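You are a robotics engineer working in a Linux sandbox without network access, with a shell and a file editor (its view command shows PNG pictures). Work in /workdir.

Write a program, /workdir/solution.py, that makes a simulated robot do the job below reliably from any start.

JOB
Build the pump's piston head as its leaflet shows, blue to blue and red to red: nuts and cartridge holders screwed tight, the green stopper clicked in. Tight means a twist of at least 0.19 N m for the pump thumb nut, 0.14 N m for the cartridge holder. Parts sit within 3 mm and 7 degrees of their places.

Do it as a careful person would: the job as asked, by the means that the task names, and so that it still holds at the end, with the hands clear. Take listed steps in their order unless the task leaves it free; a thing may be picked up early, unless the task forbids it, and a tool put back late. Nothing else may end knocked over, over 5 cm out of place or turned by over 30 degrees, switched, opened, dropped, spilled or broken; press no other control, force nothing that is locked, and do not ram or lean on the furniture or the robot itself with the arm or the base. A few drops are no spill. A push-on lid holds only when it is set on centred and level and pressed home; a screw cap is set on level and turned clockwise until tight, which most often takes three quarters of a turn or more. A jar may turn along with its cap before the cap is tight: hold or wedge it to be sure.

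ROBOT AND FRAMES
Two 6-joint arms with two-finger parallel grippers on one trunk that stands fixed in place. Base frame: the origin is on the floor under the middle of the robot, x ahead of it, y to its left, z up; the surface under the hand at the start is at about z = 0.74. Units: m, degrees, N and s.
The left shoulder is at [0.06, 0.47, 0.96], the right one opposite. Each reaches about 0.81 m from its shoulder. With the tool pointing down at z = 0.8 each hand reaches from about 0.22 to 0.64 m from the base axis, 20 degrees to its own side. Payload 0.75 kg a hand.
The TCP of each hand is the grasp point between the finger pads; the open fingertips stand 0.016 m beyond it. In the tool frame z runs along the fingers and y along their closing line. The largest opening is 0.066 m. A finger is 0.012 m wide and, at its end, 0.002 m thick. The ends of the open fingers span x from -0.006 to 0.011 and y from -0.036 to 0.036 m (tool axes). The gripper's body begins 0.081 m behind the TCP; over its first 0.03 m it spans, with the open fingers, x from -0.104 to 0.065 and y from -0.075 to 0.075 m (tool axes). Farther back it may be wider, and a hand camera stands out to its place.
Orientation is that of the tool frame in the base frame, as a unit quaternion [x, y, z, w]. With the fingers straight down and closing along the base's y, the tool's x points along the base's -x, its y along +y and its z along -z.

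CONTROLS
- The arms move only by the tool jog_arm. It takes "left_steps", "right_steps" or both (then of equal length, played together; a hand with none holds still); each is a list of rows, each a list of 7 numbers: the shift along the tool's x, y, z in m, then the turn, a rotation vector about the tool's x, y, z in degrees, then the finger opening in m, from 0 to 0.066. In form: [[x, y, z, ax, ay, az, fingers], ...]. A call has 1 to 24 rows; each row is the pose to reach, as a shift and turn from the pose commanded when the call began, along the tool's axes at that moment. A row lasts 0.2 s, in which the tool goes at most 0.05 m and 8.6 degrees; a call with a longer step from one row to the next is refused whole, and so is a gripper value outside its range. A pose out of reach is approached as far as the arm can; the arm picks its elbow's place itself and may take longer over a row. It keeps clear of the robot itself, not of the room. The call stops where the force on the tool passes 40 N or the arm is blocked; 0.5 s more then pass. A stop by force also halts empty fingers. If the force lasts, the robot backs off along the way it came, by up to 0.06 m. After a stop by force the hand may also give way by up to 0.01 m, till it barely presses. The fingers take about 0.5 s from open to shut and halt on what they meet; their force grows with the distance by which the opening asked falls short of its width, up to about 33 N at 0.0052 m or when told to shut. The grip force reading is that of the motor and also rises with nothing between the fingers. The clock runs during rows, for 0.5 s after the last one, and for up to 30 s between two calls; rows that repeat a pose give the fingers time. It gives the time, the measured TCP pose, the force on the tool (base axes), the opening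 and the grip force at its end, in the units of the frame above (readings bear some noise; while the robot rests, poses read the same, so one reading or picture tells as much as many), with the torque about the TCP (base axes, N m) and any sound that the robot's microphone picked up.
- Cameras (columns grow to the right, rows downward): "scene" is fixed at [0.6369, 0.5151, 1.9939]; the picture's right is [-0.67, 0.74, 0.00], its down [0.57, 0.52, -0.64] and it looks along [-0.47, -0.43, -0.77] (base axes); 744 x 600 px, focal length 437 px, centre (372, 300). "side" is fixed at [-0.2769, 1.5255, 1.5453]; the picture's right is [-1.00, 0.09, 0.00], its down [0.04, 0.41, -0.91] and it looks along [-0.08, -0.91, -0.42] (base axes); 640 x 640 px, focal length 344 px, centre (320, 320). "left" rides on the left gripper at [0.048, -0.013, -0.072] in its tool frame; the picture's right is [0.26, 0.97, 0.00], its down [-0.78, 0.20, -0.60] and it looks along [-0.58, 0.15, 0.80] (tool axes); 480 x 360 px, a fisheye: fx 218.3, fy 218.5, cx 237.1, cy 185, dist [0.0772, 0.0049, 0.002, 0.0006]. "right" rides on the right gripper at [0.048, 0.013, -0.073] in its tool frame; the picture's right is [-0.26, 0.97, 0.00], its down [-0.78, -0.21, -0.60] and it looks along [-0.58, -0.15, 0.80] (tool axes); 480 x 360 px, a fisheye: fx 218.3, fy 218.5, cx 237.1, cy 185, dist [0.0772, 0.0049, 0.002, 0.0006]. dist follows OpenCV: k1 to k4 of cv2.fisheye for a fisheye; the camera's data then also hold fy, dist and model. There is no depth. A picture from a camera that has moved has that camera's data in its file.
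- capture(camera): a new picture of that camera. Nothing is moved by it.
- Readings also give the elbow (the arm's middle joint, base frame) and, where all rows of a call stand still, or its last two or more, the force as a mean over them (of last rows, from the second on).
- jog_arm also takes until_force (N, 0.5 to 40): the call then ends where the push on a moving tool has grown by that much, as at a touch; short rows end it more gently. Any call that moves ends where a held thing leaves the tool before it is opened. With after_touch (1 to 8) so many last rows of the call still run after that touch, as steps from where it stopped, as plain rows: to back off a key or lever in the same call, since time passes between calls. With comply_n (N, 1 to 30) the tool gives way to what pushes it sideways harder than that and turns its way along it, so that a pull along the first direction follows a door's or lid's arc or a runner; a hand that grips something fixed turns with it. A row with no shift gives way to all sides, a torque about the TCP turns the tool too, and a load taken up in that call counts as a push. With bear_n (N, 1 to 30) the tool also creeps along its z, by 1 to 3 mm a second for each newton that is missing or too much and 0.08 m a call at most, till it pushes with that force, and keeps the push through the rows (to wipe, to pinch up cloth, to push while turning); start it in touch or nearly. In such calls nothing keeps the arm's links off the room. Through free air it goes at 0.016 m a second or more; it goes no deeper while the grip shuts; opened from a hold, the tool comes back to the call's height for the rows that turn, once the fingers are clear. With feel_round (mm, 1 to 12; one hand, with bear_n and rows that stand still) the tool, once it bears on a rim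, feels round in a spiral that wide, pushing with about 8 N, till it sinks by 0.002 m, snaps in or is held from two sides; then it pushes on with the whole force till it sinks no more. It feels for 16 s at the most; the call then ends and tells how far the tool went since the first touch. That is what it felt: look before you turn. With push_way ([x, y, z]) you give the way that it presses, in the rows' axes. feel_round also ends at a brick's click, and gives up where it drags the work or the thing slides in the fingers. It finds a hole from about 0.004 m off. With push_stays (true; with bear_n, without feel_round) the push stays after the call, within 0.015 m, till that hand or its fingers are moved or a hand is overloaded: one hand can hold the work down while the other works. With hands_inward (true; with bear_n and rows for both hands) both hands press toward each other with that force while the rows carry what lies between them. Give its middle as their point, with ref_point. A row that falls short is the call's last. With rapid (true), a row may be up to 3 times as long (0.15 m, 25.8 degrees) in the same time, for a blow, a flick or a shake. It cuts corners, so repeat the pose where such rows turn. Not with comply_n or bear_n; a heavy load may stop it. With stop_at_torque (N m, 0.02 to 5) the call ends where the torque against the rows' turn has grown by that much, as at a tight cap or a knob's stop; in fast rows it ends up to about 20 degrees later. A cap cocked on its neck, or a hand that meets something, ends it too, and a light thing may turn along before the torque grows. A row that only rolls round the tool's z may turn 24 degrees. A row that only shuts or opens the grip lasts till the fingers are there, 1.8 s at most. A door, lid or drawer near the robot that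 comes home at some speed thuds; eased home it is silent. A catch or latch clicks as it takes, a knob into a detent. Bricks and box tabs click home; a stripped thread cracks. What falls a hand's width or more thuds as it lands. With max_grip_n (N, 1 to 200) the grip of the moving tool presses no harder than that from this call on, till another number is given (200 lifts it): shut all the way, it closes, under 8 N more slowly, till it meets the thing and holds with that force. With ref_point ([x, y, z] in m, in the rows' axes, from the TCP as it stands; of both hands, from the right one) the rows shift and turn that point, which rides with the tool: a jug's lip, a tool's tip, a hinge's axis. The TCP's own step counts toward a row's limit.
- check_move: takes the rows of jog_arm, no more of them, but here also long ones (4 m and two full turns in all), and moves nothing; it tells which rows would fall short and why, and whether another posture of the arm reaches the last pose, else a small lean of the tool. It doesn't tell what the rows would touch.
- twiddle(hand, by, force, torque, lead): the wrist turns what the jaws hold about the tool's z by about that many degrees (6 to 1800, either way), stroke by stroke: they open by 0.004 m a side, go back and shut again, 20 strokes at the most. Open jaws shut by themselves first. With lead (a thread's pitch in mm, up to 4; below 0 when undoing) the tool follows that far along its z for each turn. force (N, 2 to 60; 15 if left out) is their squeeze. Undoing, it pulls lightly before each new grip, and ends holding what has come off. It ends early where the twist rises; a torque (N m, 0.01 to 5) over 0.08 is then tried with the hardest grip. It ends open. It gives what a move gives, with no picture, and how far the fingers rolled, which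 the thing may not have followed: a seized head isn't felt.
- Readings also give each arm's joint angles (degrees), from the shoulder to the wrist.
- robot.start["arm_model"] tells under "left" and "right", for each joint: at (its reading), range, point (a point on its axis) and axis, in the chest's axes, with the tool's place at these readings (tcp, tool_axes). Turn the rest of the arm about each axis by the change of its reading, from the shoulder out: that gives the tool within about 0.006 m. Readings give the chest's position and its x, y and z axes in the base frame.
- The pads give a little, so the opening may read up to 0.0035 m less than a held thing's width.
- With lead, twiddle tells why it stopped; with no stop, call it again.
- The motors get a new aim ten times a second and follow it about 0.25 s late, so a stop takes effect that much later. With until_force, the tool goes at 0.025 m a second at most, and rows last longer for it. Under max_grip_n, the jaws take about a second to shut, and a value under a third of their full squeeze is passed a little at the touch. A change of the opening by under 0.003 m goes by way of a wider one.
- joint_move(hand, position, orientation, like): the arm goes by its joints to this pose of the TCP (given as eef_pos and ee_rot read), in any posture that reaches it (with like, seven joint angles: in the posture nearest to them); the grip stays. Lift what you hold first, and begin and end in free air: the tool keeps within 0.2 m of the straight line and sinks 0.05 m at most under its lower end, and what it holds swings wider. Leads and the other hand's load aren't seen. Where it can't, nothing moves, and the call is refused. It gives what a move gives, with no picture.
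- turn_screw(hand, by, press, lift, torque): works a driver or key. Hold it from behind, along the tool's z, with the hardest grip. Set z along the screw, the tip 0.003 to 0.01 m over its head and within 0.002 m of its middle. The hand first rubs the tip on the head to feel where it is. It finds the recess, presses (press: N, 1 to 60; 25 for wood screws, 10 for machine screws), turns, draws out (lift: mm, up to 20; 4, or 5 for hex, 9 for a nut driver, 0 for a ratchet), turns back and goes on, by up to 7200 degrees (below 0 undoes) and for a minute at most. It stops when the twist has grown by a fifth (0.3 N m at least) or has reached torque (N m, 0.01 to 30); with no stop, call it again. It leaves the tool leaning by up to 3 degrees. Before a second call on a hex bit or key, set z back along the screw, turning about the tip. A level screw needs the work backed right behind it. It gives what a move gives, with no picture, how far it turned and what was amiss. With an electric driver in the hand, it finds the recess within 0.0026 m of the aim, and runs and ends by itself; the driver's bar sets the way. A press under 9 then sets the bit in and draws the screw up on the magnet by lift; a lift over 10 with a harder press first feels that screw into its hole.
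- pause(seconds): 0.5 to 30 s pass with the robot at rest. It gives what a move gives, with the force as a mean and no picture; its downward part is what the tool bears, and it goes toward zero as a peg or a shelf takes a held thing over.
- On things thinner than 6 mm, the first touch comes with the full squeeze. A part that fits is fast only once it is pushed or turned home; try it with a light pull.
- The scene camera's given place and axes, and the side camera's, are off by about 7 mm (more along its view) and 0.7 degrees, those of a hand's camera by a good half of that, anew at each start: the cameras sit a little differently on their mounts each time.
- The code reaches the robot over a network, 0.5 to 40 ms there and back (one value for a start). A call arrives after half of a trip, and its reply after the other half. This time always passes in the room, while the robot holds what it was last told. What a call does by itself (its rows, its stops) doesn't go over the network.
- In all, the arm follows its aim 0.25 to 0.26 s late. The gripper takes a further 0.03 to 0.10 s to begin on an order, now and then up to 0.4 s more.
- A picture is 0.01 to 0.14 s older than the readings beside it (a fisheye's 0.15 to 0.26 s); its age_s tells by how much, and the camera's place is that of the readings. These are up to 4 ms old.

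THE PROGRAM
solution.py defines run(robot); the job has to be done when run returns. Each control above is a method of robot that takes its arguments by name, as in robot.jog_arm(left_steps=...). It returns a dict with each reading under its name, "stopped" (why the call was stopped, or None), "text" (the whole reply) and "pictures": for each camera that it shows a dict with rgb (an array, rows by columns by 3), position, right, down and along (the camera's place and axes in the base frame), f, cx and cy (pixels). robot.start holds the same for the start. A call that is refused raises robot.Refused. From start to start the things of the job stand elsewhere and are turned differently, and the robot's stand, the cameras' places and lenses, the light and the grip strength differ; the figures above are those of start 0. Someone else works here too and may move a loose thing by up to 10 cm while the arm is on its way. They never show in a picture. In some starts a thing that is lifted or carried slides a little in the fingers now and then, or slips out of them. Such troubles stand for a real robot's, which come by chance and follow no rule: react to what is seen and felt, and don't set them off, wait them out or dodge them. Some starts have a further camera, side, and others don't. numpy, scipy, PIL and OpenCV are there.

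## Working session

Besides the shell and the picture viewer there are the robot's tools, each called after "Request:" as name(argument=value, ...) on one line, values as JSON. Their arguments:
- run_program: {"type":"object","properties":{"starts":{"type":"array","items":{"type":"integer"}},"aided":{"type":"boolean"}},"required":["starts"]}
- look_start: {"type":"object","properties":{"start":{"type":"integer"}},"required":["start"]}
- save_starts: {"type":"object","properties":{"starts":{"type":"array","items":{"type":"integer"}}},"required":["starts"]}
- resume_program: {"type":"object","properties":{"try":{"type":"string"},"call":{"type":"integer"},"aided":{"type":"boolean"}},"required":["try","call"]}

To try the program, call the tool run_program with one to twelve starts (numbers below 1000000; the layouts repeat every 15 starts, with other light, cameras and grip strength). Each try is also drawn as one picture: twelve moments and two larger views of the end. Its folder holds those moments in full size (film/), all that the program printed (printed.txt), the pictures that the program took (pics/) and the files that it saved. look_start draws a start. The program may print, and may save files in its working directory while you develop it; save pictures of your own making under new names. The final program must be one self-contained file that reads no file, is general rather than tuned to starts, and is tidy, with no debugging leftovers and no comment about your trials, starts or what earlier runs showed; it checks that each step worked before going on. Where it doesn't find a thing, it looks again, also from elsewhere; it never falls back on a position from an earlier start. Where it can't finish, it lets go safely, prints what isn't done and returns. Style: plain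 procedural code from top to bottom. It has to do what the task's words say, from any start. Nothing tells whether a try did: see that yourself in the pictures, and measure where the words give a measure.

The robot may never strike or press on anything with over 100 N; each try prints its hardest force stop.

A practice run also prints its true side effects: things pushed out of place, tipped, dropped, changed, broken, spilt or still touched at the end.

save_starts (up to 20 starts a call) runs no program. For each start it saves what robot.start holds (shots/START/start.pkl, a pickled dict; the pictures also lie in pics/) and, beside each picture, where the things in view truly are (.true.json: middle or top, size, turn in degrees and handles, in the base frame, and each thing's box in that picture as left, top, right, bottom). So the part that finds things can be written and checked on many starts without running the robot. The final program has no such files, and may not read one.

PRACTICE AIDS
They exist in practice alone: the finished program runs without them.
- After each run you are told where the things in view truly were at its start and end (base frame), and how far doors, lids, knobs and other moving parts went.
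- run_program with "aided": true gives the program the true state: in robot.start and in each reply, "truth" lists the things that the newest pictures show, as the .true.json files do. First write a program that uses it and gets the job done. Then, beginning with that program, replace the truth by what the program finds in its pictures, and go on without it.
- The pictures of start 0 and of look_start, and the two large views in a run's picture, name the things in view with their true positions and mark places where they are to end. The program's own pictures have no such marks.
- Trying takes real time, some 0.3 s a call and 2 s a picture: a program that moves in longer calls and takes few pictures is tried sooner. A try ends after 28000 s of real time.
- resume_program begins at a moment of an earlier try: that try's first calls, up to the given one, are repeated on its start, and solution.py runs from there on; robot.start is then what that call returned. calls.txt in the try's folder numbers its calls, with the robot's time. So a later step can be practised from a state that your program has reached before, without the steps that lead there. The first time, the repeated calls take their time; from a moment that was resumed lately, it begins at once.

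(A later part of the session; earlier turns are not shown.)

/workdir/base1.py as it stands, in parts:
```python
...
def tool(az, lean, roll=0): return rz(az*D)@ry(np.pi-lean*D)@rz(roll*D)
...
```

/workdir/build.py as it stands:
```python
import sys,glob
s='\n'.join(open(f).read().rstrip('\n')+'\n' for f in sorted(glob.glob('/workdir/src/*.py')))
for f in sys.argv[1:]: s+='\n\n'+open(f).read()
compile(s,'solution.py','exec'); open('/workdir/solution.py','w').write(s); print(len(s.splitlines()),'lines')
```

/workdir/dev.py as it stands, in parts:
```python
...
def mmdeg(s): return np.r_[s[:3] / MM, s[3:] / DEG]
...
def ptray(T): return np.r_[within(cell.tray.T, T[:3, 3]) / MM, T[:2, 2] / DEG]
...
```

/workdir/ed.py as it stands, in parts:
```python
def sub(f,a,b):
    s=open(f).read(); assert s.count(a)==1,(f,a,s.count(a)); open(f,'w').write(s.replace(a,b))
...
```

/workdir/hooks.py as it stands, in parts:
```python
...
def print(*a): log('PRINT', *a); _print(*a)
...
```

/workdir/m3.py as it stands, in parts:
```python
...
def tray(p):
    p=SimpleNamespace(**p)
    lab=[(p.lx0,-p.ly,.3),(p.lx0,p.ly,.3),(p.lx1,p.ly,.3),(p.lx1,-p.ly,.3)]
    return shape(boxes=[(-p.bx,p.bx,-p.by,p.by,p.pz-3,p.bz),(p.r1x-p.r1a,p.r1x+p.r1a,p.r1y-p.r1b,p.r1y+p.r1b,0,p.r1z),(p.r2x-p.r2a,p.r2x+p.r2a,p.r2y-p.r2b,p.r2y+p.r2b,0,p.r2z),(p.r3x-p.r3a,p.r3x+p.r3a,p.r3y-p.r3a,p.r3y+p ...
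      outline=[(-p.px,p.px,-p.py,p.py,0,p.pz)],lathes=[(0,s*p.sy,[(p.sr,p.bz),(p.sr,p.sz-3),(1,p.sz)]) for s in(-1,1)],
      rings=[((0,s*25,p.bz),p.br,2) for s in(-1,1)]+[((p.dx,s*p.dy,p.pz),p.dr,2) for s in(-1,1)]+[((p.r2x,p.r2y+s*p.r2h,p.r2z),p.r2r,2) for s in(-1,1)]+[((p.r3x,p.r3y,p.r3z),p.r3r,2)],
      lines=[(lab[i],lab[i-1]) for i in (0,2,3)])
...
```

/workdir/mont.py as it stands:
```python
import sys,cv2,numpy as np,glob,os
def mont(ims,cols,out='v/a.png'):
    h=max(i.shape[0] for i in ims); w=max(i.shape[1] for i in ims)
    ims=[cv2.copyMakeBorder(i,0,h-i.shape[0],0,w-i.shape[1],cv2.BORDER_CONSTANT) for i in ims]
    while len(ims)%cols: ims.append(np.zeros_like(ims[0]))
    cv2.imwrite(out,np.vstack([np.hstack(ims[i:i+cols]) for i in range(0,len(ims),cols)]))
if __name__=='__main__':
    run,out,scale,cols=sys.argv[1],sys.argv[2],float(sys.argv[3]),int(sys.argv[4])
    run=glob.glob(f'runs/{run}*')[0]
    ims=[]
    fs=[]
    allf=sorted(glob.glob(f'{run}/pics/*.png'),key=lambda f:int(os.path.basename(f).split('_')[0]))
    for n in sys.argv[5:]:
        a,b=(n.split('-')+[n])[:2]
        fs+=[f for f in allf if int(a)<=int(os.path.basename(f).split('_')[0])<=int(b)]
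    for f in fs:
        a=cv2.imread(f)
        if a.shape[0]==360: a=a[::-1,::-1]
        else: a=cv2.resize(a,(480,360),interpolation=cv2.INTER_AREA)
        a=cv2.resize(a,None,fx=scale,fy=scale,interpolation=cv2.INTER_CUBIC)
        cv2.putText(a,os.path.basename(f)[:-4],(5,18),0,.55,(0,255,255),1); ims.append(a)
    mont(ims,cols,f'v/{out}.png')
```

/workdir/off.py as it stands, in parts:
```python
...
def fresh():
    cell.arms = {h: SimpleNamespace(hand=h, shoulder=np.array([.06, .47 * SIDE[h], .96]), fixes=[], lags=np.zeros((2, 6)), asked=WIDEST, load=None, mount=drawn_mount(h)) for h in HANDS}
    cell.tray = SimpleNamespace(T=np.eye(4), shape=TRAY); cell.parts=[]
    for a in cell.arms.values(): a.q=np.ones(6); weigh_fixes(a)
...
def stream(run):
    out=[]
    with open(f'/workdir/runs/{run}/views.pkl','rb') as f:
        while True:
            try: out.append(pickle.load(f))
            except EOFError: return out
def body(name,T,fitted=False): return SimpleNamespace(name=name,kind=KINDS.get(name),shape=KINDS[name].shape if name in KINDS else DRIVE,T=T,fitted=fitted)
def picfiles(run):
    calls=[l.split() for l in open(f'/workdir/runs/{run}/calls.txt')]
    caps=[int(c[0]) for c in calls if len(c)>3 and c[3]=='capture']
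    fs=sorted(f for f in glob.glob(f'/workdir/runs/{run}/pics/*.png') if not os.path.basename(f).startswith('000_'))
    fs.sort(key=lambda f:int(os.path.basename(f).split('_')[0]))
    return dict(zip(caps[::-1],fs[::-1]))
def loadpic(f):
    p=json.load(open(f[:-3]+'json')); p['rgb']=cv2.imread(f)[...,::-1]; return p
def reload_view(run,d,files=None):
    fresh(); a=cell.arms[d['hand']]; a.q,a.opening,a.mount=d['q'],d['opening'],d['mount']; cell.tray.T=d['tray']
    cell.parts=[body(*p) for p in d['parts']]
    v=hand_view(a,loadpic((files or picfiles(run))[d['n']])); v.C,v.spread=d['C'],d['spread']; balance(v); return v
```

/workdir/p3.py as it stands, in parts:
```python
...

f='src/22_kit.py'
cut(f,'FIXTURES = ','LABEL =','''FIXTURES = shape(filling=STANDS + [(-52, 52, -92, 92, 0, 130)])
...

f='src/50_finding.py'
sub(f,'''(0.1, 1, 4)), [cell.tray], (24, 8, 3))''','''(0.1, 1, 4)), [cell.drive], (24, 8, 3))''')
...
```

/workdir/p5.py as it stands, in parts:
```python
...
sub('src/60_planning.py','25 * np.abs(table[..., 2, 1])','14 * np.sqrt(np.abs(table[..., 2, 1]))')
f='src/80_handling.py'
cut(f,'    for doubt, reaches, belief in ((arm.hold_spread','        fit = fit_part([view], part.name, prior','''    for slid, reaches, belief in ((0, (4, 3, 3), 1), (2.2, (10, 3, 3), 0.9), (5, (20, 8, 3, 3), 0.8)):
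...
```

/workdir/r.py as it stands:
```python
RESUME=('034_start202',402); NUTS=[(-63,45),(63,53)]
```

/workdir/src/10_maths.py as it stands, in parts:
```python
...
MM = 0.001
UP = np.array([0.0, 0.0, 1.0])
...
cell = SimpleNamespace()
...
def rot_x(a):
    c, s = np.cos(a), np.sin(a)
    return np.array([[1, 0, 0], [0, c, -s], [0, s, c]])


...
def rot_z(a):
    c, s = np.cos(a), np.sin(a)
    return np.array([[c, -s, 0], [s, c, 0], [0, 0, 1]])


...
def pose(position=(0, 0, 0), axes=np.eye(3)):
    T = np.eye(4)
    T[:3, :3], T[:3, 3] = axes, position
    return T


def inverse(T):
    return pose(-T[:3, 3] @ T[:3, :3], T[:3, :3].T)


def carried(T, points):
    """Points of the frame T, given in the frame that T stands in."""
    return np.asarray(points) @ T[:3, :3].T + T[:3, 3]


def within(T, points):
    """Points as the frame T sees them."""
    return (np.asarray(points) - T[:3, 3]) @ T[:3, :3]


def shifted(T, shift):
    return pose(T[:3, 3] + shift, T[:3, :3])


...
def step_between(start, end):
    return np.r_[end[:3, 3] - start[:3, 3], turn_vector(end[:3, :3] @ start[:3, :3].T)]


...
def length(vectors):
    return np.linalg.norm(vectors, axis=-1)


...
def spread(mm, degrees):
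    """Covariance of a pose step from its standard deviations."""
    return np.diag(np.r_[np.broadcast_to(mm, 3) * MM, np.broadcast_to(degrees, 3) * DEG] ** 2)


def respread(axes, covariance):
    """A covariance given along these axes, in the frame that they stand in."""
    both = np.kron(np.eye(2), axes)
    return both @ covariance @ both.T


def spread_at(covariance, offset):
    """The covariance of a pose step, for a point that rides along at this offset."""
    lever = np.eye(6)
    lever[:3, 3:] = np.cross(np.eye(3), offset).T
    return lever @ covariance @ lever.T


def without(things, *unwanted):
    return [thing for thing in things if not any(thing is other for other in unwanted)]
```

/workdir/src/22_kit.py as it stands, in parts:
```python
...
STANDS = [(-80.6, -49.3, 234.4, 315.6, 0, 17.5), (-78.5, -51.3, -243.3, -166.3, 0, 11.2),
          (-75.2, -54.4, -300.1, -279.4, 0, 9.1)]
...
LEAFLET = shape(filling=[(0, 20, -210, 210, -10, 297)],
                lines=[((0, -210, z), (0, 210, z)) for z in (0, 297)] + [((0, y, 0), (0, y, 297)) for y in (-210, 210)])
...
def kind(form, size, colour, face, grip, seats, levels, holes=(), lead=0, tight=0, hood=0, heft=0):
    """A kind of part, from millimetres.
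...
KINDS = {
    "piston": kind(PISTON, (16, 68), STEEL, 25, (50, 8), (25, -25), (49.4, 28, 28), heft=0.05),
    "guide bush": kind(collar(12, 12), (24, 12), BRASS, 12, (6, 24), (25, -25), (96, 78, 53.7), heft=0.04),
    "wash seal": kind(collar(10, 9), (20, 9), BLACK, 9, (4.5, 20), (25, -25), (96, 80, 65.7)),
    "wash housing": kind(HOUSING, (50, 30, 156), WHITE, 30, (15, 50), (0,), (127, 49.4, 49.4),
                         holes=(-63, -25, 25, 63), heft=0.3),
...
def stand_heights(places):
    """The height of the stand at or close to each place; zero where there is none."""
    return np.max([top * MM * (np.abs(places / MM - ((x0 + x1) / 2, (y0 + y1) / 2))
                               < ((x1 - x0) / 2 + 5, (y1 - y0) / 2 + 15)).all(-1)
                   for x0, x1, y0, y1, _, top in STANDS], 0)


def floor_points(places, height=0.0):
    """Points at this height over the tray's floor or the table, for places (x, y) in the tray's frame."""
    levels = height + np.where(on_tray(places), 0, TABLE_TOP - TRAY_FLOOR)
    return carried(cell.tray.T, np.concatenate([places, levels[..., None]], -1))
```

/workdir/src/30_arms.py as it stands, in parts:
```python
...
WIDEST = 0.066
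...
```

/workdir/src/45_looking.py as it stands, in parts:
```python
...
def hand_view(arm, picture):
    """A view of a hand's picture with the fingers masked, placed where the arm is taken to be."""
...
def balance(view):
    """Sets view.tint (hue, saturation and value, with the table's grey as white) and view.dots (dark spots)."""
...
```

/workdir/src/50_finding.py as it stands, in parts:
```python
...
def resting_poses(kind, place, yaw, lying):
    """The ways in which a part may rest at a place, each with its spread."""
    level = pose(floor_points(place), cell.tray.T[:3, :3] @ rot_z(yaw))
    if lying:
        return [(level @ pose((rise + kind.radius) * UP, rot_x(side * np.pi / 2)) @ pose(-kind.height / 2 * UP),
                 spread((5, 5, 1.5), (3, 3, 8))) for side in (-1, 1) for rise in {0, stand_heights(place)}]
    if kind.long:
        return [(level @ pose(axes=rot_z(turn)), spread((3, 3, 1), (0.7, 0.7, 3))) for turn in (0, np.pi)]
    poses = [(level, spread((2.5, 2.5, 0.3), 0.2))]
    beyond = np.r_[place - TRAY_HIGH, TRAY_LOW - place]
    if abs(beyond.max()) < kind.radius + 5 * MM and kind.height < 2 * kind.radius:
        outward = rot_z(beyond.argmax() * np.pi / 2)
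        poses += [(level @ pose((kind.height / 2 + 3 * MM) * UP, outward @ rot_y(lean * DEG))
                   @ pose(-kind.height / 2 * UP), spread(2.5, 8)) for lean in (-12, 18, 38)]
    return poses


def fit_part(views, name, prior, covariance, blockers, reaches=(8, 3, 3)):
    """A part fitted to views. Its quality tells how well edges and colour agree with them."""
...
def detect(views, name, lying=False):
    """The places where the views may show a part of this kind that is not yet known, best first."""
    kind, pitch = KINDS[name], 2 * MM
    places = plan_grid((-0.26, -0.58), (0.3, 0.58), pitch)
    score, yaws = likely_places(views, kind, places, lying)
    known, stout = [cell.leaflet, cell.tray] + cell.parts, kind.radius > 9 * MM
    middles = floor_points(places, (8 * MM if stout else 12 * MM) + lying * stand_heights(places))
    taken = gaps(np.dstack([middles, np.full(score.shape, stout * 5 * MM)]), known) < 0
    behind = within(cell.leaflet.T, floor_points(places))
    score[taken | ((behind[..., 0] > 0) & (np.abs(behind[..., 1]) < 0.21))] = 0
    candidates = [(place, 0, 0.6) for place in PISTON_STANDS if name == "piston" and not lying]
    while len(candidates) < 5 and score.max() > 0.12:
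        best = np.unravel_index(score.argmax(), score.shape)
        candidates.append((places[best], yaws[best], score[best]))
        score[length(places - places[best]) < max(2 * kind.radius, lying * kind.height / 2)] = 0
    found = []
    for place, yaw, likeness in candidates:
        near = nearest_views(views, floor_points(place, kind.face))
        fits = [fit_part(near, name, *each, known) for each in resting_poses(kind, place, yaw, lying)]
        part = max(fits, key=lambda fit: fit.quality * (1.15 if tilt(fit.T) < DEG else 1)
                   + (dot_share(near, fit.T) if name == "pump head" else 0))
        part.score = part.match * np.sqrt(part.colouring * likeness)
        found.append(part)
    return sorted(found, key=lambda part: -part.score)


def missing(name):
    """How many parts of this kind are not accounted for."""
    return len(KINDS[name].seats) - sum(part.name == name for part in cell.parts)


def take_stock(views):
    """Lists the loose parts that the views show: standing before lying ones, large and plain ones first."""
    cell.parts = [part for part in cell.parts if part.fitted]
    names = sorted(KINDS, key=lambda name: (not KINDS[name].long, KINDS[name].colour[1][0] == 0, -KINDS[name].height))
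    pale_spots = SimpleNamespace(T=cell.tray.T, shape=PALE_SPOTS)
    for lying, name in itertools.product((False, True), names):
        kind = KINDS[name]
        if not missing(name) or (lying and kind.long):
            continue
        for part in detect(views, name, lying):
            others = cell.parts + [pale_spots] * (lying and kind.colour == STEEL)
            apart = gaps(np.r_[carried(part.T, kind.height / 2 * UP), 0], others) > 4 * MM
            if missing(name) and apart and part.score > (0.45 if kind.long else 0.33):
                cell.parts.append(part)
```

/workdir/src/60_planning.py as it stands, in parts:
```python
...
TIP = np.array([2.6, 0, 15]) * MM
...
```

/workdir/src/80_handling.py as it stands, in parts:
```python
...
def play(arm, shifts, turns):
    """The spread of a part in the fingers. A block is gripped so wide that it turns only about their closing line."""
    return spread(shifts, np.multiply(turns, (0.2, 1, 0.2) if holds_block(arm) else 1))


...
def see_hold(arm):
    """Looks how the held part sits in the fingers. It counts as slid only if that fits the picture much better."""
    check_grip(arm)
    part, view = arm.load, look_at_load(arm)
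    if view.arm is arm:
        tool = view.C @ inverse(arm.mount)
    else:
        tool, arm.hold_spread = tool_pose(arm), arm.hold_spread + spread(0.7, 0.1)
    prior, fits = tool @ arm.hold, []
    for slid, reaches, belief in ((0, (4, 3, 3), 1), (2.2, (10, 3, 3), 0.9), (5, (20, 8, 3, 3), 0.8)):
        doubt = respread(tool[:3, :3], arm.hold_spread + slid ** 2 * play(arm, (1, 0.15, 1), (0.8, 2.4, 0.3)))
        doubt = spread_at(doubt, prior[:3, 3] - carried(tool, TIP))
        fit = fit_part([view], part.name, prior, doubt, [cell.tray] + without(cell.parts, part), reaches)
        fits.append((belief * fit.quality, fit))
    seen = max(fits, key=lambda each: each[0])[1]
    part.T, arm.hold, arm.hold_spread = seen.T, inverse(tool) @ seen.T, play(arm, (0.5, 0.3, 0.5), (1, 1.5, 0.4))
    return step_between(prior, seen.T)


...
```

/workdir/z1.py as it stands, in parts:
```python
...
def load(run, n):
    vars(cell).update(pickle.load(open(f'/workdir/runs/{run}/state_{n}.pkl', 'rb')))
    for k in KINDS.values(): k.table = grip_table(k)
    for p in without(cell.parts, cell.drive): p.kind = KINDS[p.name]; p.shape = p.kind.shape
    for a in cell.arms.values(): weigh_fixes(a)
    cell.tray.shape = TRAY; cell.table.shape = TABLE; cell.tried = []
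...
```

```bash
cd /workdir && cat > y13.py <<'E'
from off import *
n = 0
for d0 in sorted(sum((glob.glob('runs/%s_*' % r) for r in sys.argv[1:]), [])):
    run = d0[5:]; S = stream(run); files = picfiles(run)
    for i, d in enumerate(S):
        name = d['name']
        if d['tag'] == 'hold' and not KINDS[name].long:
            v = reload_view(run, d, files); arm = v.arm; arm.load = body(name, d['T']); tool = v.C @ inverse(arm.mount); prior = d['prior']
            hs = play(arm, (1.2, 0.7, 1), (1.5, 2, 1)) if S[i - 1]['tag'] != 'hold' else play(arm, (0.5, 0.3, 0.5), (1, 1.5, 0.4))
            res = []
            for h, z, tu in ((1, 0, (0.8, 2.4, 0.3)), (0.5, 0.87, (0.8, 2.4, 0.6))):
                fits = []
                for slid, reaches, belief in ((0, (4, 3, 3), 1), (2.2, (10, 3, 3), 0.9), (5, (20, 8, 3, 3), 0.8)):
                    doubt = respread(tool[:3, :3], hs + slid ** 2 * play(arm, (h, 0.15, h), tu)) + spread((0, 0, z * slid), 0)
                    doubt = spread_at(doubt, prior[:3, 3] - carried(tool, TIP))
                    f = fit_part([v], name, prior, doubt, [cell.tray] + cell.parts, reaches); fits.append((belief * f.quality, f))
                res.append(max(fits, key=lambda e: e[0])[1])
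            n += 1; s = mmdeg(step_between(res[0].T, res[1].T))
            if length(s[:2]) > 1.0 or length(s[3:5]) > 4:
                print(run, d['nv'], name, ' | '.join('q %.2f mv %s' % (f.quality, mmdeg(step_between(prior, f.T)).round(1)[:5]) for f in res), flush=True)
print(n)
E
(python3 y13.py 040 034 024 > /tmp/a.txt &  python3 y13.py 030 028 > /tmp/b.txt; wait); cat /tmp/a.txt /tmp/b.txt
```

```text
024_start103 38 piston seal q 0.47 mv [-2.1  2.2 -0.2  4.2  7.5] | q 0.43 mv [-0.4  0.7  0.7 -0.2  0.6]
024_start95 145 inlet cartridge q 0.82 mv [ 0.2 -0.4 -1.4 11.7  6.3] | q 0.73 mv [ 0.2 -0.3 -0.1 -0.4 -0.2]
024_start96 30 wash seal q 0.50 mv [-3.1  0.1  2.5  1.   7. ] | q 0.67 mv [ 0.1  0.3  2.   0.8 -1.2]
024_start96 33 wash seal q 0.51 mv [-0.2  0.   0.   0.6 -0. ] | q 0.66 mv [ 3.3 -0.3 -0.2 -1.5 -7.9]
024_start99 35 piston seal q 0.49 mv [ 0.  -0.2  1.8 -1.3 -0.9] | q 0.46 mv [-1.4 -0.3  3.1 -4.1 -3.8]
024_start99 36 piston seal q 0.43 mv [-4.3  1.   1.8 -1.   0.6] | q 0.38 mv [-0.3 -0.2  0.2 -0.2 -0.8]
034_start202 57 inlet cartridge q 0.68 mv [-0.2  0.2  0.1  0.4  0.4] | q 0.77 mv [-2.3  1.4  2.4  4.5  7.9]
040_start205 3 piston q 0.38 mv [-2.1  0.   1.9  0.2 -0.2] | q 0.34 mv [-0.4 -0.  -0.1  0.1  0.4]
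040_start208 40 piston seal q 0.52 mv [-5.   4.4 -0.  -1.9  1.2] | q 0.43 mv [-0.1 -0.1  0.   0.3  0.3]
1080
030_start178 39 piston seal q 0.54 mv [-2.8  2.9  1.   0.4  0.5] | q 0.47 mv [-0.2  0.2  0.  -0.2 -0.2]
830
```

```bash
cd /workdir && cp -r src src_040 && python3 - <<'E'
from ed import *
sub('src/80_handling.py', '''    """Looks how the held part sits in the fingers. It counts as slid only if that fits the picture much better."""
''', '''    """Looks how the held part sits in the fingers.

    It counts as slid, most likely up or down, only if that fits the picture much better.
    """
''')
sub('src/80_handling.py', '''play(arm, (1, 0.15, 1), (0.8, 2.4, 0.3)))
        doubt = spread_at(doubt, prior[:3, 3] - carried(tool, TIP))''', '''play(arm, (0.5, 0.15, 0.5), (0.8, 2.4, 0.6)))
        doubt = spread_at(doubt + spread(0.87 * slid * UP, 0), prior[:3, 3] - carried(tool, TIP))''')
sub('src/22_kit.py', '''    """The height of the stand at or close to each place; zero where there is none."""
    return np.max(''', '''    """The height of the stand, or of the pump as far as it is built, at or close to each place; zero elsewhere."""
    tops = [49.4] + [(part.kind.seat_z + part.kind.face) / MM
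                     for part in without(cell.parts, cell.drive) if part.fitted and part.kind.long]
    return np.max(''')
sub('src/22_kit.py', '''for x0, x1, y0, y1, _, top in STANDS], 0)''', '''for x0, x1, y0, y1, _, top in STANDS + [(-22, 22, -65, 65, 0, max(tops))]], 0)''')
sub('src/50_finding.py', '''    """The ways in which a part may rest at a place, each with its spread."""
    level = pose(floor_points(place), cell.tray.T[:3, :3] @ rot_z(yaw))
    if lying:
        return [(level @ pose((rise + kind.radius) * UP, rot_x(side * np.pi / 2)) @ pose(-kind.height / 2 * UP),
                 spread((5, 5, 1.5), (3, 3, 8))) for side in (-1, 1) for rise in {0, stand_heights(place)}]
''', '''    """The ways in which a part may rest at a place, each with its spread."""
    level = pose(floor_points(place), cell.tray.T[:3, :3] @ rot_z(yaw))
    if lying:
        poses = [(level @ pose(stand_heights(place) * UP), spread((4, 4, 0.5), 1))]
        return poses + [(level @ pose((rise + kind.radius) * UP, rot_x(side * np.pi / 2)) @ pose(-kind.height / 2 * UP),
                         spread((5, 5, 1.5), (3, 3, 8))) for side in (-1, 1) for rise in {0, stand_heights(place)}]
''')
E
sed -i 's/\blying\b/fallen/g' src/50_finding.py; grep -n "fallen" src/*.py | cut -c1-170; grep -n "def spread" -A6 src/10_maths.py; ls runs/040_start208/*.pkl | tail -12; ls y*.py x*.py 2>/dev/null | head -50; grep -l "stock_" *.py
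```

```text
src/50_finding.py:63:def likely_places(views, kind, places, fallen):
src/50_finding.py:65:    points = floor_points(places, kind.radius + stand_heights(places) if fallen else kind.face)
src/50_finding.py:73:    half = np.array([kind.radius, (kind.height if fallen else kind.long) / 2])
src/50_finding.py:75:    yaws = np.arange(0, 180, 5 if kind.long else 15 if fallen else 180) * DEG
src/50_finding.py:82:        if len(kind.holes) and not fallen:
src/50_finding.py:90:def resting_poses(kind, place, yaw, fallen):
src/50_finding.py:93:    if fallen:
src/50_finding.py:137:def detect(views, name, fallen=False):
src/50_finding.py:141:    score, yaws = likely_places(views, kind, places, fallen)
src/50_finding.py:143:    middles = floor_points(places, (8 * MM if stout else 12 * MM) + fallen * stand_heights(places))
src/50_finding.py:147:    candidates = [(place, 0, 0.6) for place in PISTON_STANDS if name == "piston" and not fallen]
src/50_finding.py:151:        score[length(places - places[best]) < max(2 * kind.radius, fallen * kind.height / 2)] = 0
src/50_finding.py:155:        fits = [fit_part(near, name, *each, known) for each in resting_poses(kind, place, yaw, fallen)]
src/50_finding.py:169:    """Lists the loose parts that the views show: standing before fallen ones, large and plain ones first."""
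src/50_finding.py:173:    for fallen, name in itertools.product((False, True), names):
src/50_finding.py:175:        if not missing(name) or (fallen and kind.long):
src/50_finding.py:177:        for part in detect(views, name, fallen):
src/50_finding.py:178:            others = cell.parts + [pale_spots] * (fallen and kind.colour == STEEL)
110:def spread(mm, degrees):
111-    """Covariance of a pose step from its standard deviations."""
112-    return np.diag(np.r_[np.broadcast_to(mm, 3) * MM, np.broadcast_to(degrees, 3) * DEG] ** 2)
113-
114-
115-def respread(axes, covariance):
116-    """A covariance given along these axes, in the frame that they stand in."""
--
121:def spread_at(covariance, offset):
122-    """The covariance of a pose step, for a point that rides along at this offset."""
123-    lever = np.eye(6)
124-    lever[:3, 3:] = np.cross(np.eye(3), offset).T
125-    return lever @ covariance @ lever.T
126-
127-
runs/040_start208/stock_42.pkl
runs/040_start208/stock_457.pkl
runs/040_start208/stock_495.pkl
runs/040_start208/stock_535.pkl
runs/040_start208/stock_573.pkl
runs/040_start208/stock_613.pkl
runs/040_start208/stock_651.pkl
runs/040_start208/stock_691.pkl
runs/040_start208/stock_729.pkl
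runs/040_start208/stock_769.pkl
runs/040_start208/stock_807.pkl
runs/040_start208/views.pkl
x1.py
y1.py
y10.py
y11.py
y12.py
y13.py
y2.py
y3.py
y4.py
y5.py
y6.py
y7.py
y8.py
y9.py
data.py
e3.py
e6.py
e7.py
e8.py
hooks.py
solution.py
t7.py
z2.py
```

```bash
cd /workdir && python3 - <<'E'
from ed import *
sub('src/50_finding.py', '''        poses = [(level @ pose(stand_heights(place) * UP), spread((4, 4, 0.5), 1))]
        return poses + [(level @ pose((rise + kind.radius) * UP, rot_x(side * np.pi / 2)) @ pose(-kind.height / 2 * UP),
                         spread((5, 5, 1.5), (3, 3, 8))) for side in (-1, 1) for rise in {0, stand_heights(place)}]
''', '''        top = stand_heights(place)
        lying = [(level @ pose((rise + kind.radius) * UP, rot_x(side * np.pi / 2)) @ pose(-kind.height / 2 * UP),
                  spread((5, 5, 1.5), (3, 3, 8))) for side in (-1, 1) for rise in {0, top}]
        return lying + [(shifted(level, top * UP), spread((4, 4, 0.5), 0.3))] if top else lying
''')
E
cat z2.py; cat > y14.py <<'E'
from off import *
for f in sys.argv[1:]:
    run = f.split('/')[1]; d = pickle.load(open(f, 'rb')); files = picfiles(run); fresh(); cell.tray.T = d['tray']
    cell.leaflet = SimpleNamespace(T=d['leaflet'], shape=LEAFLET); views = []
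    for n, hand, C, q, mount in d['views']:
        a = cell.arms[hand]; a.q, a.opening, a.mount = q, WIDEST, mount
        v = hand_view(a, loadpic(files[n])); v.C = C; balance(v); views.append(v)
    cell.parts = [body(*p) for p in d['parts']]; cell.drive = [p for p in cell.parts if p.name == 'drive block'][0]
    old = sorted(p.name for p in cell.parts); take_stock(views)
    print(f, 'fitted', sum(p.fitted for p in cell.parts) - 1, 'same' if old == sorted(p.name for p in cell.parts) else 'DIFF', [(p.name, round(p.score, 2), ptray(p.T).round()) for p in cell.parts if not p.fitted and ptray(p.T)[2] > 40])
    out = []
    for name, k in KINDS.items():
        if not k.long:
            for p in detect(views, name, True):
                if ptray(p.T)[2] > 40 and p.score > 0.15: out.append('%s %.2f %s' % (name, p.score, ptray(p.T).round()[:3]))
    print('    phantoms', out, flush=True)
E
ls runs/0{28,30,34,40}_*/stock_*.pkl | grep -v "stock_4[0-9].pkl" | awk -F/ '{c[$2]++; if (c[$2]==1) print}'
```

```text
from z1 import *
def stock_views(run,n):
    s=pickle.load(open(f'runs/{run}/stock_{n}.pkl','rb')); files=picfiles(run); views=[]
    for k,h,C,q,m in s['views']:
        v=reload_view(run,dict(hand=h,q=q,opening=WIDEST,mount=m,tray=s['tray'],parts=s['parts'],n=k,C=C,spread=None),files); v.raw=loadpic(files[k])['rgb']; v.n=k; views.append(v)
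    cell.leaflet=SimpleNamespace(T=s['leaflet'],shape=LEAFLET); cell.table=SimpleNamespace(T=s['tray'],shape=TABLE)
    return views
if __name__=='__main__':
    views=stock_views(sys.argv[1],int(sys.argv[2])); ims=[]; R=int(sys.argv[3])
    for a in sys.argv[4:]:
        if a[0].isalpha(): bs=[p for p in cell.parts if p.name==a]; over=True
        else: bs=[body('wash seal',cell.tray.T@pose(np.array(eval(a))*MM))]; over=False
        for b in bs: ims+=[zoom(v,b,S=170//R,R=R,over=over) for v in nearest_views(views,b.T[:3,3],4)]
    mont(ims,4)
runs/028_start150/stock_399.pkl
runs/028_start151/stock_202.pkl
runs/028_start153/stock_149.pkl
runs/028_start154/stock_126.pkl
runs/028_start156/stock_167.pkl
runs/028_start164/stock_415.pkl
runs/030_start166/stock_455.pkl
runs/030_start168/stock_276.pkl
runs/030_start171/stock_175.pkl
runs/030_start176/stock_329.pkl
runs/030_start177/stock_139.pkl
runs/034_start195/stock_475.pkl
runs/034_start196/stock_223.pkl
runs/034_start197/stock_459.pkl
runs/034_start198/stock_124.pkl
runs/034_start200/stock_496.pkl
runs/034_start201/stock_269.pkl
runs/034_start202/stock_495.pkl
runs/040_start203/stock_129.pkl
runs/040_start204/stock_206.pkl
runs/040_start206/stock_378.pkl
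runs/040_start207/stock_231.pkl
runs/040_start208/stock_301.pkl
runs/040_start210/stock_207.pkl
```

```bash
cd /workdir && L=$(ls runs/0{28,30,34,40}_*/stock_*.pkl | grep -v "stock_4[0-9].pkl" | awk -F/ '{c[$2]++; if (c[$2]==1) print}'); A=$(echo "$L" | sed -n '1~2p'); B=$(echo "$L" | sed -n '2~2p'); time (python3 y14.py $A > /tmp/a.txt 2>&1 & python3 y14.py $B runs/040_start208/stock_339.pkl > /tmp/b.txt 2>&1; wait); cat /tmp/a.txt /tmp/b.txt | cut -c1-420
```

```text
runs/028_start150/stock_399.pkl fitted 11 same []
    phantoms ['piston 0.28 [ 23. -33. 121.]', 'guide bush 0.18 [-19.  19. 114.]', 'guide bush 0.16 [-18. -36. 123.]', 'cartridge holder 0.17 [ 14. -18. 112.]']
runs/028_start153/stock_149.pkl fitted 3 same []
    phantoms ['piston 0.23 [-18. -41.  55.]', 'piston 0.22 [-17.  46.  49.]', 'wash seal 0.17 [22. 54. 60.]']
runs/028_start156/stock_167.pkl fitted 1 same []
    phantoms ['piston 0.24 [-18.  49.  50.]', 'piston 0.23 [-20. -11.  57.]', 'wash seal 0.16 [  1. -24.  59.]']
runs/030_start166/stock_455.pkl fitted 14 same []
    phantoms ['piston 0.30 [ 21.  34. 120.]', 'inlet cartridge 0.16 [-11.  30. 120.]', 'outlet cartridge 0.18 [-10. -31. 120.]', 'cartridge holder 0.20 [ 12.   7. 113.]']
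runs/030_start171/stock_175.pkl fitted 3 same []
    phantoms ['piston 0.23 [-20.   2.  50.]', 'piston 0.22 [-19.   8.  56.]', 'piston 0.20 [-18. -48.  50.]', 'cartridge holder 0.26 [-27. -68.  62.]']
runs/030_start177/stock_139.pkl fitted 3 same []
    phantoms ['piston 0.20 [-17.  11.  55.]']
runs/034_start196/stock_223.pkl fitted 7 same []
    phantoms ['piston 0.24 [-22. -11.  89.]', 'cartridge holder 0.22 [-24. -69.  91.]']
runs/034_start198/stock_124.pkl fitted 2 same []
    phantoms ['piston 0.21 [-16. -48.  49.]']
runs/034_start201/stock_269.pkl fitted 6 same []
    phantoms ['piston 0.27 [-20.  29.  56.]', 'piston 0.22 [-17. -46.  50.]', 'cartridge holder 0.26 [-17.  13.  61.]', 'cartridge holder 0.23 [-14. -78.  60.]']
runs/040_start203/stock_129.pkl fitted 2 same []
    phantoms ['piston 0.16 [-17. -46.  50.]', 'cartridge holder 0.19 [-14. -79.  61.]']
runs/040_start206/stock_378.pkl fitted 11 same []
    phantoms ['wash seal 0.32 [ 32.   2. 125.]', 'cartridge holder 0.27 [ 29. -47. 128.]']
runs/040_start208/stock_301.pkl fitted 8 DIFF [('piston seal', np.float64(0.67), array([ 16., -37.,  79.,  -0.,   0.]))]
    phantoms ['piston 0.25 [-18.  78.  85.]', 'piston 0.19 [-19. -44.  79.]', 'piston seal 0.15 [-12.  34.  89.]', 'cartridge holder 0.33 [-26. -73.  94.]']
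runs/028_start151/stock_202.pkl fitted 6 same []
    phantoms ['piston 0.24 [-17.  40.  55.]', 'piston 0.22 [-19. -11.  57.]', 'piston 0.19 [-17.  78.  54.]', 'cartridge holder 0.24 [-13. -21.  57.]', 'cartridge holder 0.21 [-13. -77.  57.]']
runs/028_start154/stock_126.pkl fitted 2 same []
    phantoms ['piston 0.21 [ 5. 67. 49.]']
runs/028_start164/stock_415.pkl fitted 11 same []
    phantoms ['guide bush 0.20 [-14.  19. 113.]', 'guide bush 0.17 [-25. -32. 123.]', 'wash seal 0.18 [ 33.  -5. 124.]']
runs/030_start168/stock_276.pkl fitted 9 same []
    phantoms ['piston 0.27 [-21.   9.  87.]', 'piston 0.27 [-21. -33.  87.]', 'piston 0.26 [-20.  -9.  87.]', 'cartridge holder 0.25 [-16. -77.  89.]']
runs/030_start176/stock_329.pkl fitted 6 same []
    phantoms ['piston 0.27 [-19. -41.  57.]', 'piston 0.26 [-19.  10.  56.]', 'piston 0.25 [-18. -11.  55.]']
runs/034_start195/stock_475.pkl fitted 14 same []
    phantoms ['guide bush 0.19 [-23.  22. 124.]', 'wash seal 0.24 [ 37.  -3. 122.]', 'inlet cartridge 0.20 [ -8.  28. 117.]', 'outlet cartridge 0.16 [  1. -24. 113.]']
runs/034_start197/stock_459.pkl fitted 12 same []
    phantoms ['guide bush 0.17 [-14.  16. 113.]', 'wash seal 0.17 [ 18. -24. 122.]']
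runs/034_start200/stock_496.pkl fitted 14 same []
    phantoms ['piston 0.28 [ 31.   9. 120.]', 'wash seal 0.27 [ 14.  -1. 122.]', 'inlet cartridge 0.19 [ -0.  25. 113.]', 'inlet cartridge 0.19 [ -3.  23. 112.]', 'outlet cartridge 0.20 [ -7. -32. 118.]']
runs/034_start202/stock_495.pkl fitted 14 same []
    phantoms ['piston 0.25 [ 15. -46. 123.]', 'inlet cartridge 0.23 [ -8.  25. 118.]', 'outlet cartridge 0.20 [ -8. -26. 116.]', 'cartridge holder 0.22 [ 12.   1. 113.]']
runs/040_start204/stock_206.pkl fitted 3 same []
    phantoms ['piston 0.19 [  1. -70.  50.]', 'cartridge holder 0.21 [-14.  75.  57.]']
runs/040_start207/stock_231.pkl fitted 5 same []
    phantoms ['piston 0.26 [-19. -11.  56.]', 'piston 0.25 [-17.  38.  54.]', 'piston 0.23 [-20.  78.  57.]', 'cartridge holder 0.19 [-13. -78.  59.]']
runs/040_start210/stock_207.pkl fitted 6 same []
    phantoms ['piston 0.26 [-18. -40.  55.]', 'piston 0.21 [-17.  78.  54.]', 'piston 0.20 [-18. -49.  50.]', 'wash seal 0.16 [32. 48. 57.]', 'cartridge holder 0.22 [-13. -77.  58.]', 'cartridge holder 0.16 [-12.  58.  49.]']
runs/040_start208/stock_339.pkl fitted 8 DIFF [('piston seal', np.float64(0.63), array([ 16., -37.,  80.,   0.,   0.]))]
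    phantoms ['piston 0.27 [-23.  14.  88.]', 'piston 0.21 [-23. -11.  87.]', 'piston seal 0.19 [-1. 32. 92.]', 'piston seal 0.15 [  4. -43.  80.]', 'cartridge holder 0.25 [ 12. -71.  92.]']
real	5m23.756s
user	10m32.118s
sys	0m6.109s
```

```bash
cd /workdir && python3 - <<'E'
from ed import *
sub('src/50_finding.py', '''            if missing(name) and apart and part.score > (0.45 if kind.long else 0.33):''', '''            on_pump = within(cell.tray.T, part.T[:3, 3])[2] > 0.04
            if missing(name) and apart and part.score > (0.45 if kind.long or on_pump else 0.33):''')
sub('src/50_finding.py', 'while len(candidates) < 5 and', 'while len(candidates) < (7 if fallen else 5) and')
sub('src/50_finding.py', '''    """The places where the views may show a part of this kind that is not yet known, best first."""
''', '''    """The places where the views may show a part of this kind that is not yet known, best first.

    A fallen part lies on its side, or has come to stand on top of a stand or the pump.
    """
''')
E
echo "RESUME=('040_start208',233); STEPS=2" > r.py; python3 build.py dev.py hooks.py r.py; sed -n 228,266p runs/040_start208/calls.txt | cut -c1-60
```

```text
1988 lines
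228 333.4 s jog_arm
229 334.6 s jog_arm
230 335.3 s jog_arm
231 336.6 s jog_arm
232 337.8 s jog_arm
233 337.8 s capture
234 342.5 s jog_arm
235 343.2 s joint_move
236 347.4 s jog_arm
237 347.4 s capture
238 349.1 s jog_arm
239 350.4 s jog_arm
240 351.6 s jog_arm
241 356.2 s jog_arm
242 356.2 s capture
243 358.9 s jog_arm
244 358.9 s capture
245 360.3 s jog_arm
246 360.4 s capture
247 361.4 s jog_arm
248 362.4 s jog_arm
249 363.3 s jog_arm
250 364.3 s jog_arm
251 365.2 s jog_arm
252 366.2 s jog_arm
253 367.3 s jog_arm
254 368.3 s jog_arm
255 369.4 s jog_arm
256 370.4 s jog_arm
257 371.1 s jog_arm
258 372.5 s jog_arm
259 373.6 s jog_arm
260 373.6 s capture
261 374.9 s jog_arm
262 376.1 s jog_arm
263 381.4 s jog_arm
264 382.2 s jog_arm
265 385.7 s jog_arm
266 385.8 s capture
```

Request:
resume_program(try="040_start208", call=263)

```text
start 208: the program ran to its end; ended at 498 s after 87 calls; force stops 0; side effects: none; picture: runs/041_start208/film.png
truly, at the start (base frame, m): pump piston middle [0.49, 0.25, 0.78], turned -90.0 degrees; guide bush middle [0.387, 0.021, 0.752], turned -151.0 degrees; wash seal middle [0.375, 0.252, 0.75], turned 36.0 degrees; piston seal middle [0.563, 0.282, 0.75], turned -62.0 degrees; pump piston middle [0.49, 0.2, 0.78], turned -90.0 degrees; guide bush middle [0.449, 0.104, 0.752], turned -59.0 degrees; wash seal middle [0.521, 0.359, 0.744], turned -104.0 degrees; piston seal middle [0.361, 0.1, 0.75], turned 71.0 degrees; wash housing middle [0.59, 0.175, 0.761], turned -90.0 degrees; pump head middle [0.59, -0.275, 0.767], turned -90.0 degrees; inlet check cartridge middle [0.418, -0.285, 0.762], turned 104.0 degrees; outlet check cartridge middle [0.43, -0.325, 0.762], turned 106.0 degrees; pump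 thumb nut middle [0.325, -0.194, 0.748], turned 4.0 degrees; cartridge holder middle [0.378, -0.308, 0.765], turned -76.0 degrees; pump thumb nut middle [0.647, -0.201, 0.754], turned 179.0 degrees; cartridge holder middle [0.37, -0.242, 0.765], turned -114.0 degrees
truly, at the end (base frame, m): piston seal middle [0.555, -0.075, 0.83], turned -17.0 degrees; pump piston middle [0.555, -0.025, 0.808], turned -158.0 degrees; piston seal middle [0.555, -0.025, 0.83], turned 93.0 degrees; wash housing middle [0.555, -0.05, 0.811], turned 90.0 degrees; pump head middle [0.556, -0.05, 0.847], turned -90.0 degrees; inlet check cartridge middle [0.418, -0.285, 0.762], turned 104.0 degrees; outlet check cartridge middle [0.43, -0.325, 0.762], turned 106.0 degrees; pump thumb nut middle [0.325, -0.194, 0.748], turned 4.0 degrees; cartridge holder middle [0.378, -0.308, 0.765], turned -76.0 degrees; pump thumb nut middle [0.647, -0.201, 0.754], turned 179.0 degrees; cartridge holder middle [0.37, -0.242, 0.765], turned -114.0 degrees; purge stopper middle [0.399, -0.032, 0.776], turned 105.0 degrees
Looking again, as row 1 steps farther than a row can; nothing moved.
The piston head is built.
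```

```bash
cd /workdir && python3 build.py dev.py hooks.py && df -h /workdir | tail -1
```

```text
1985 lines
/dev/vda        252G   13G   69G  16% /
```

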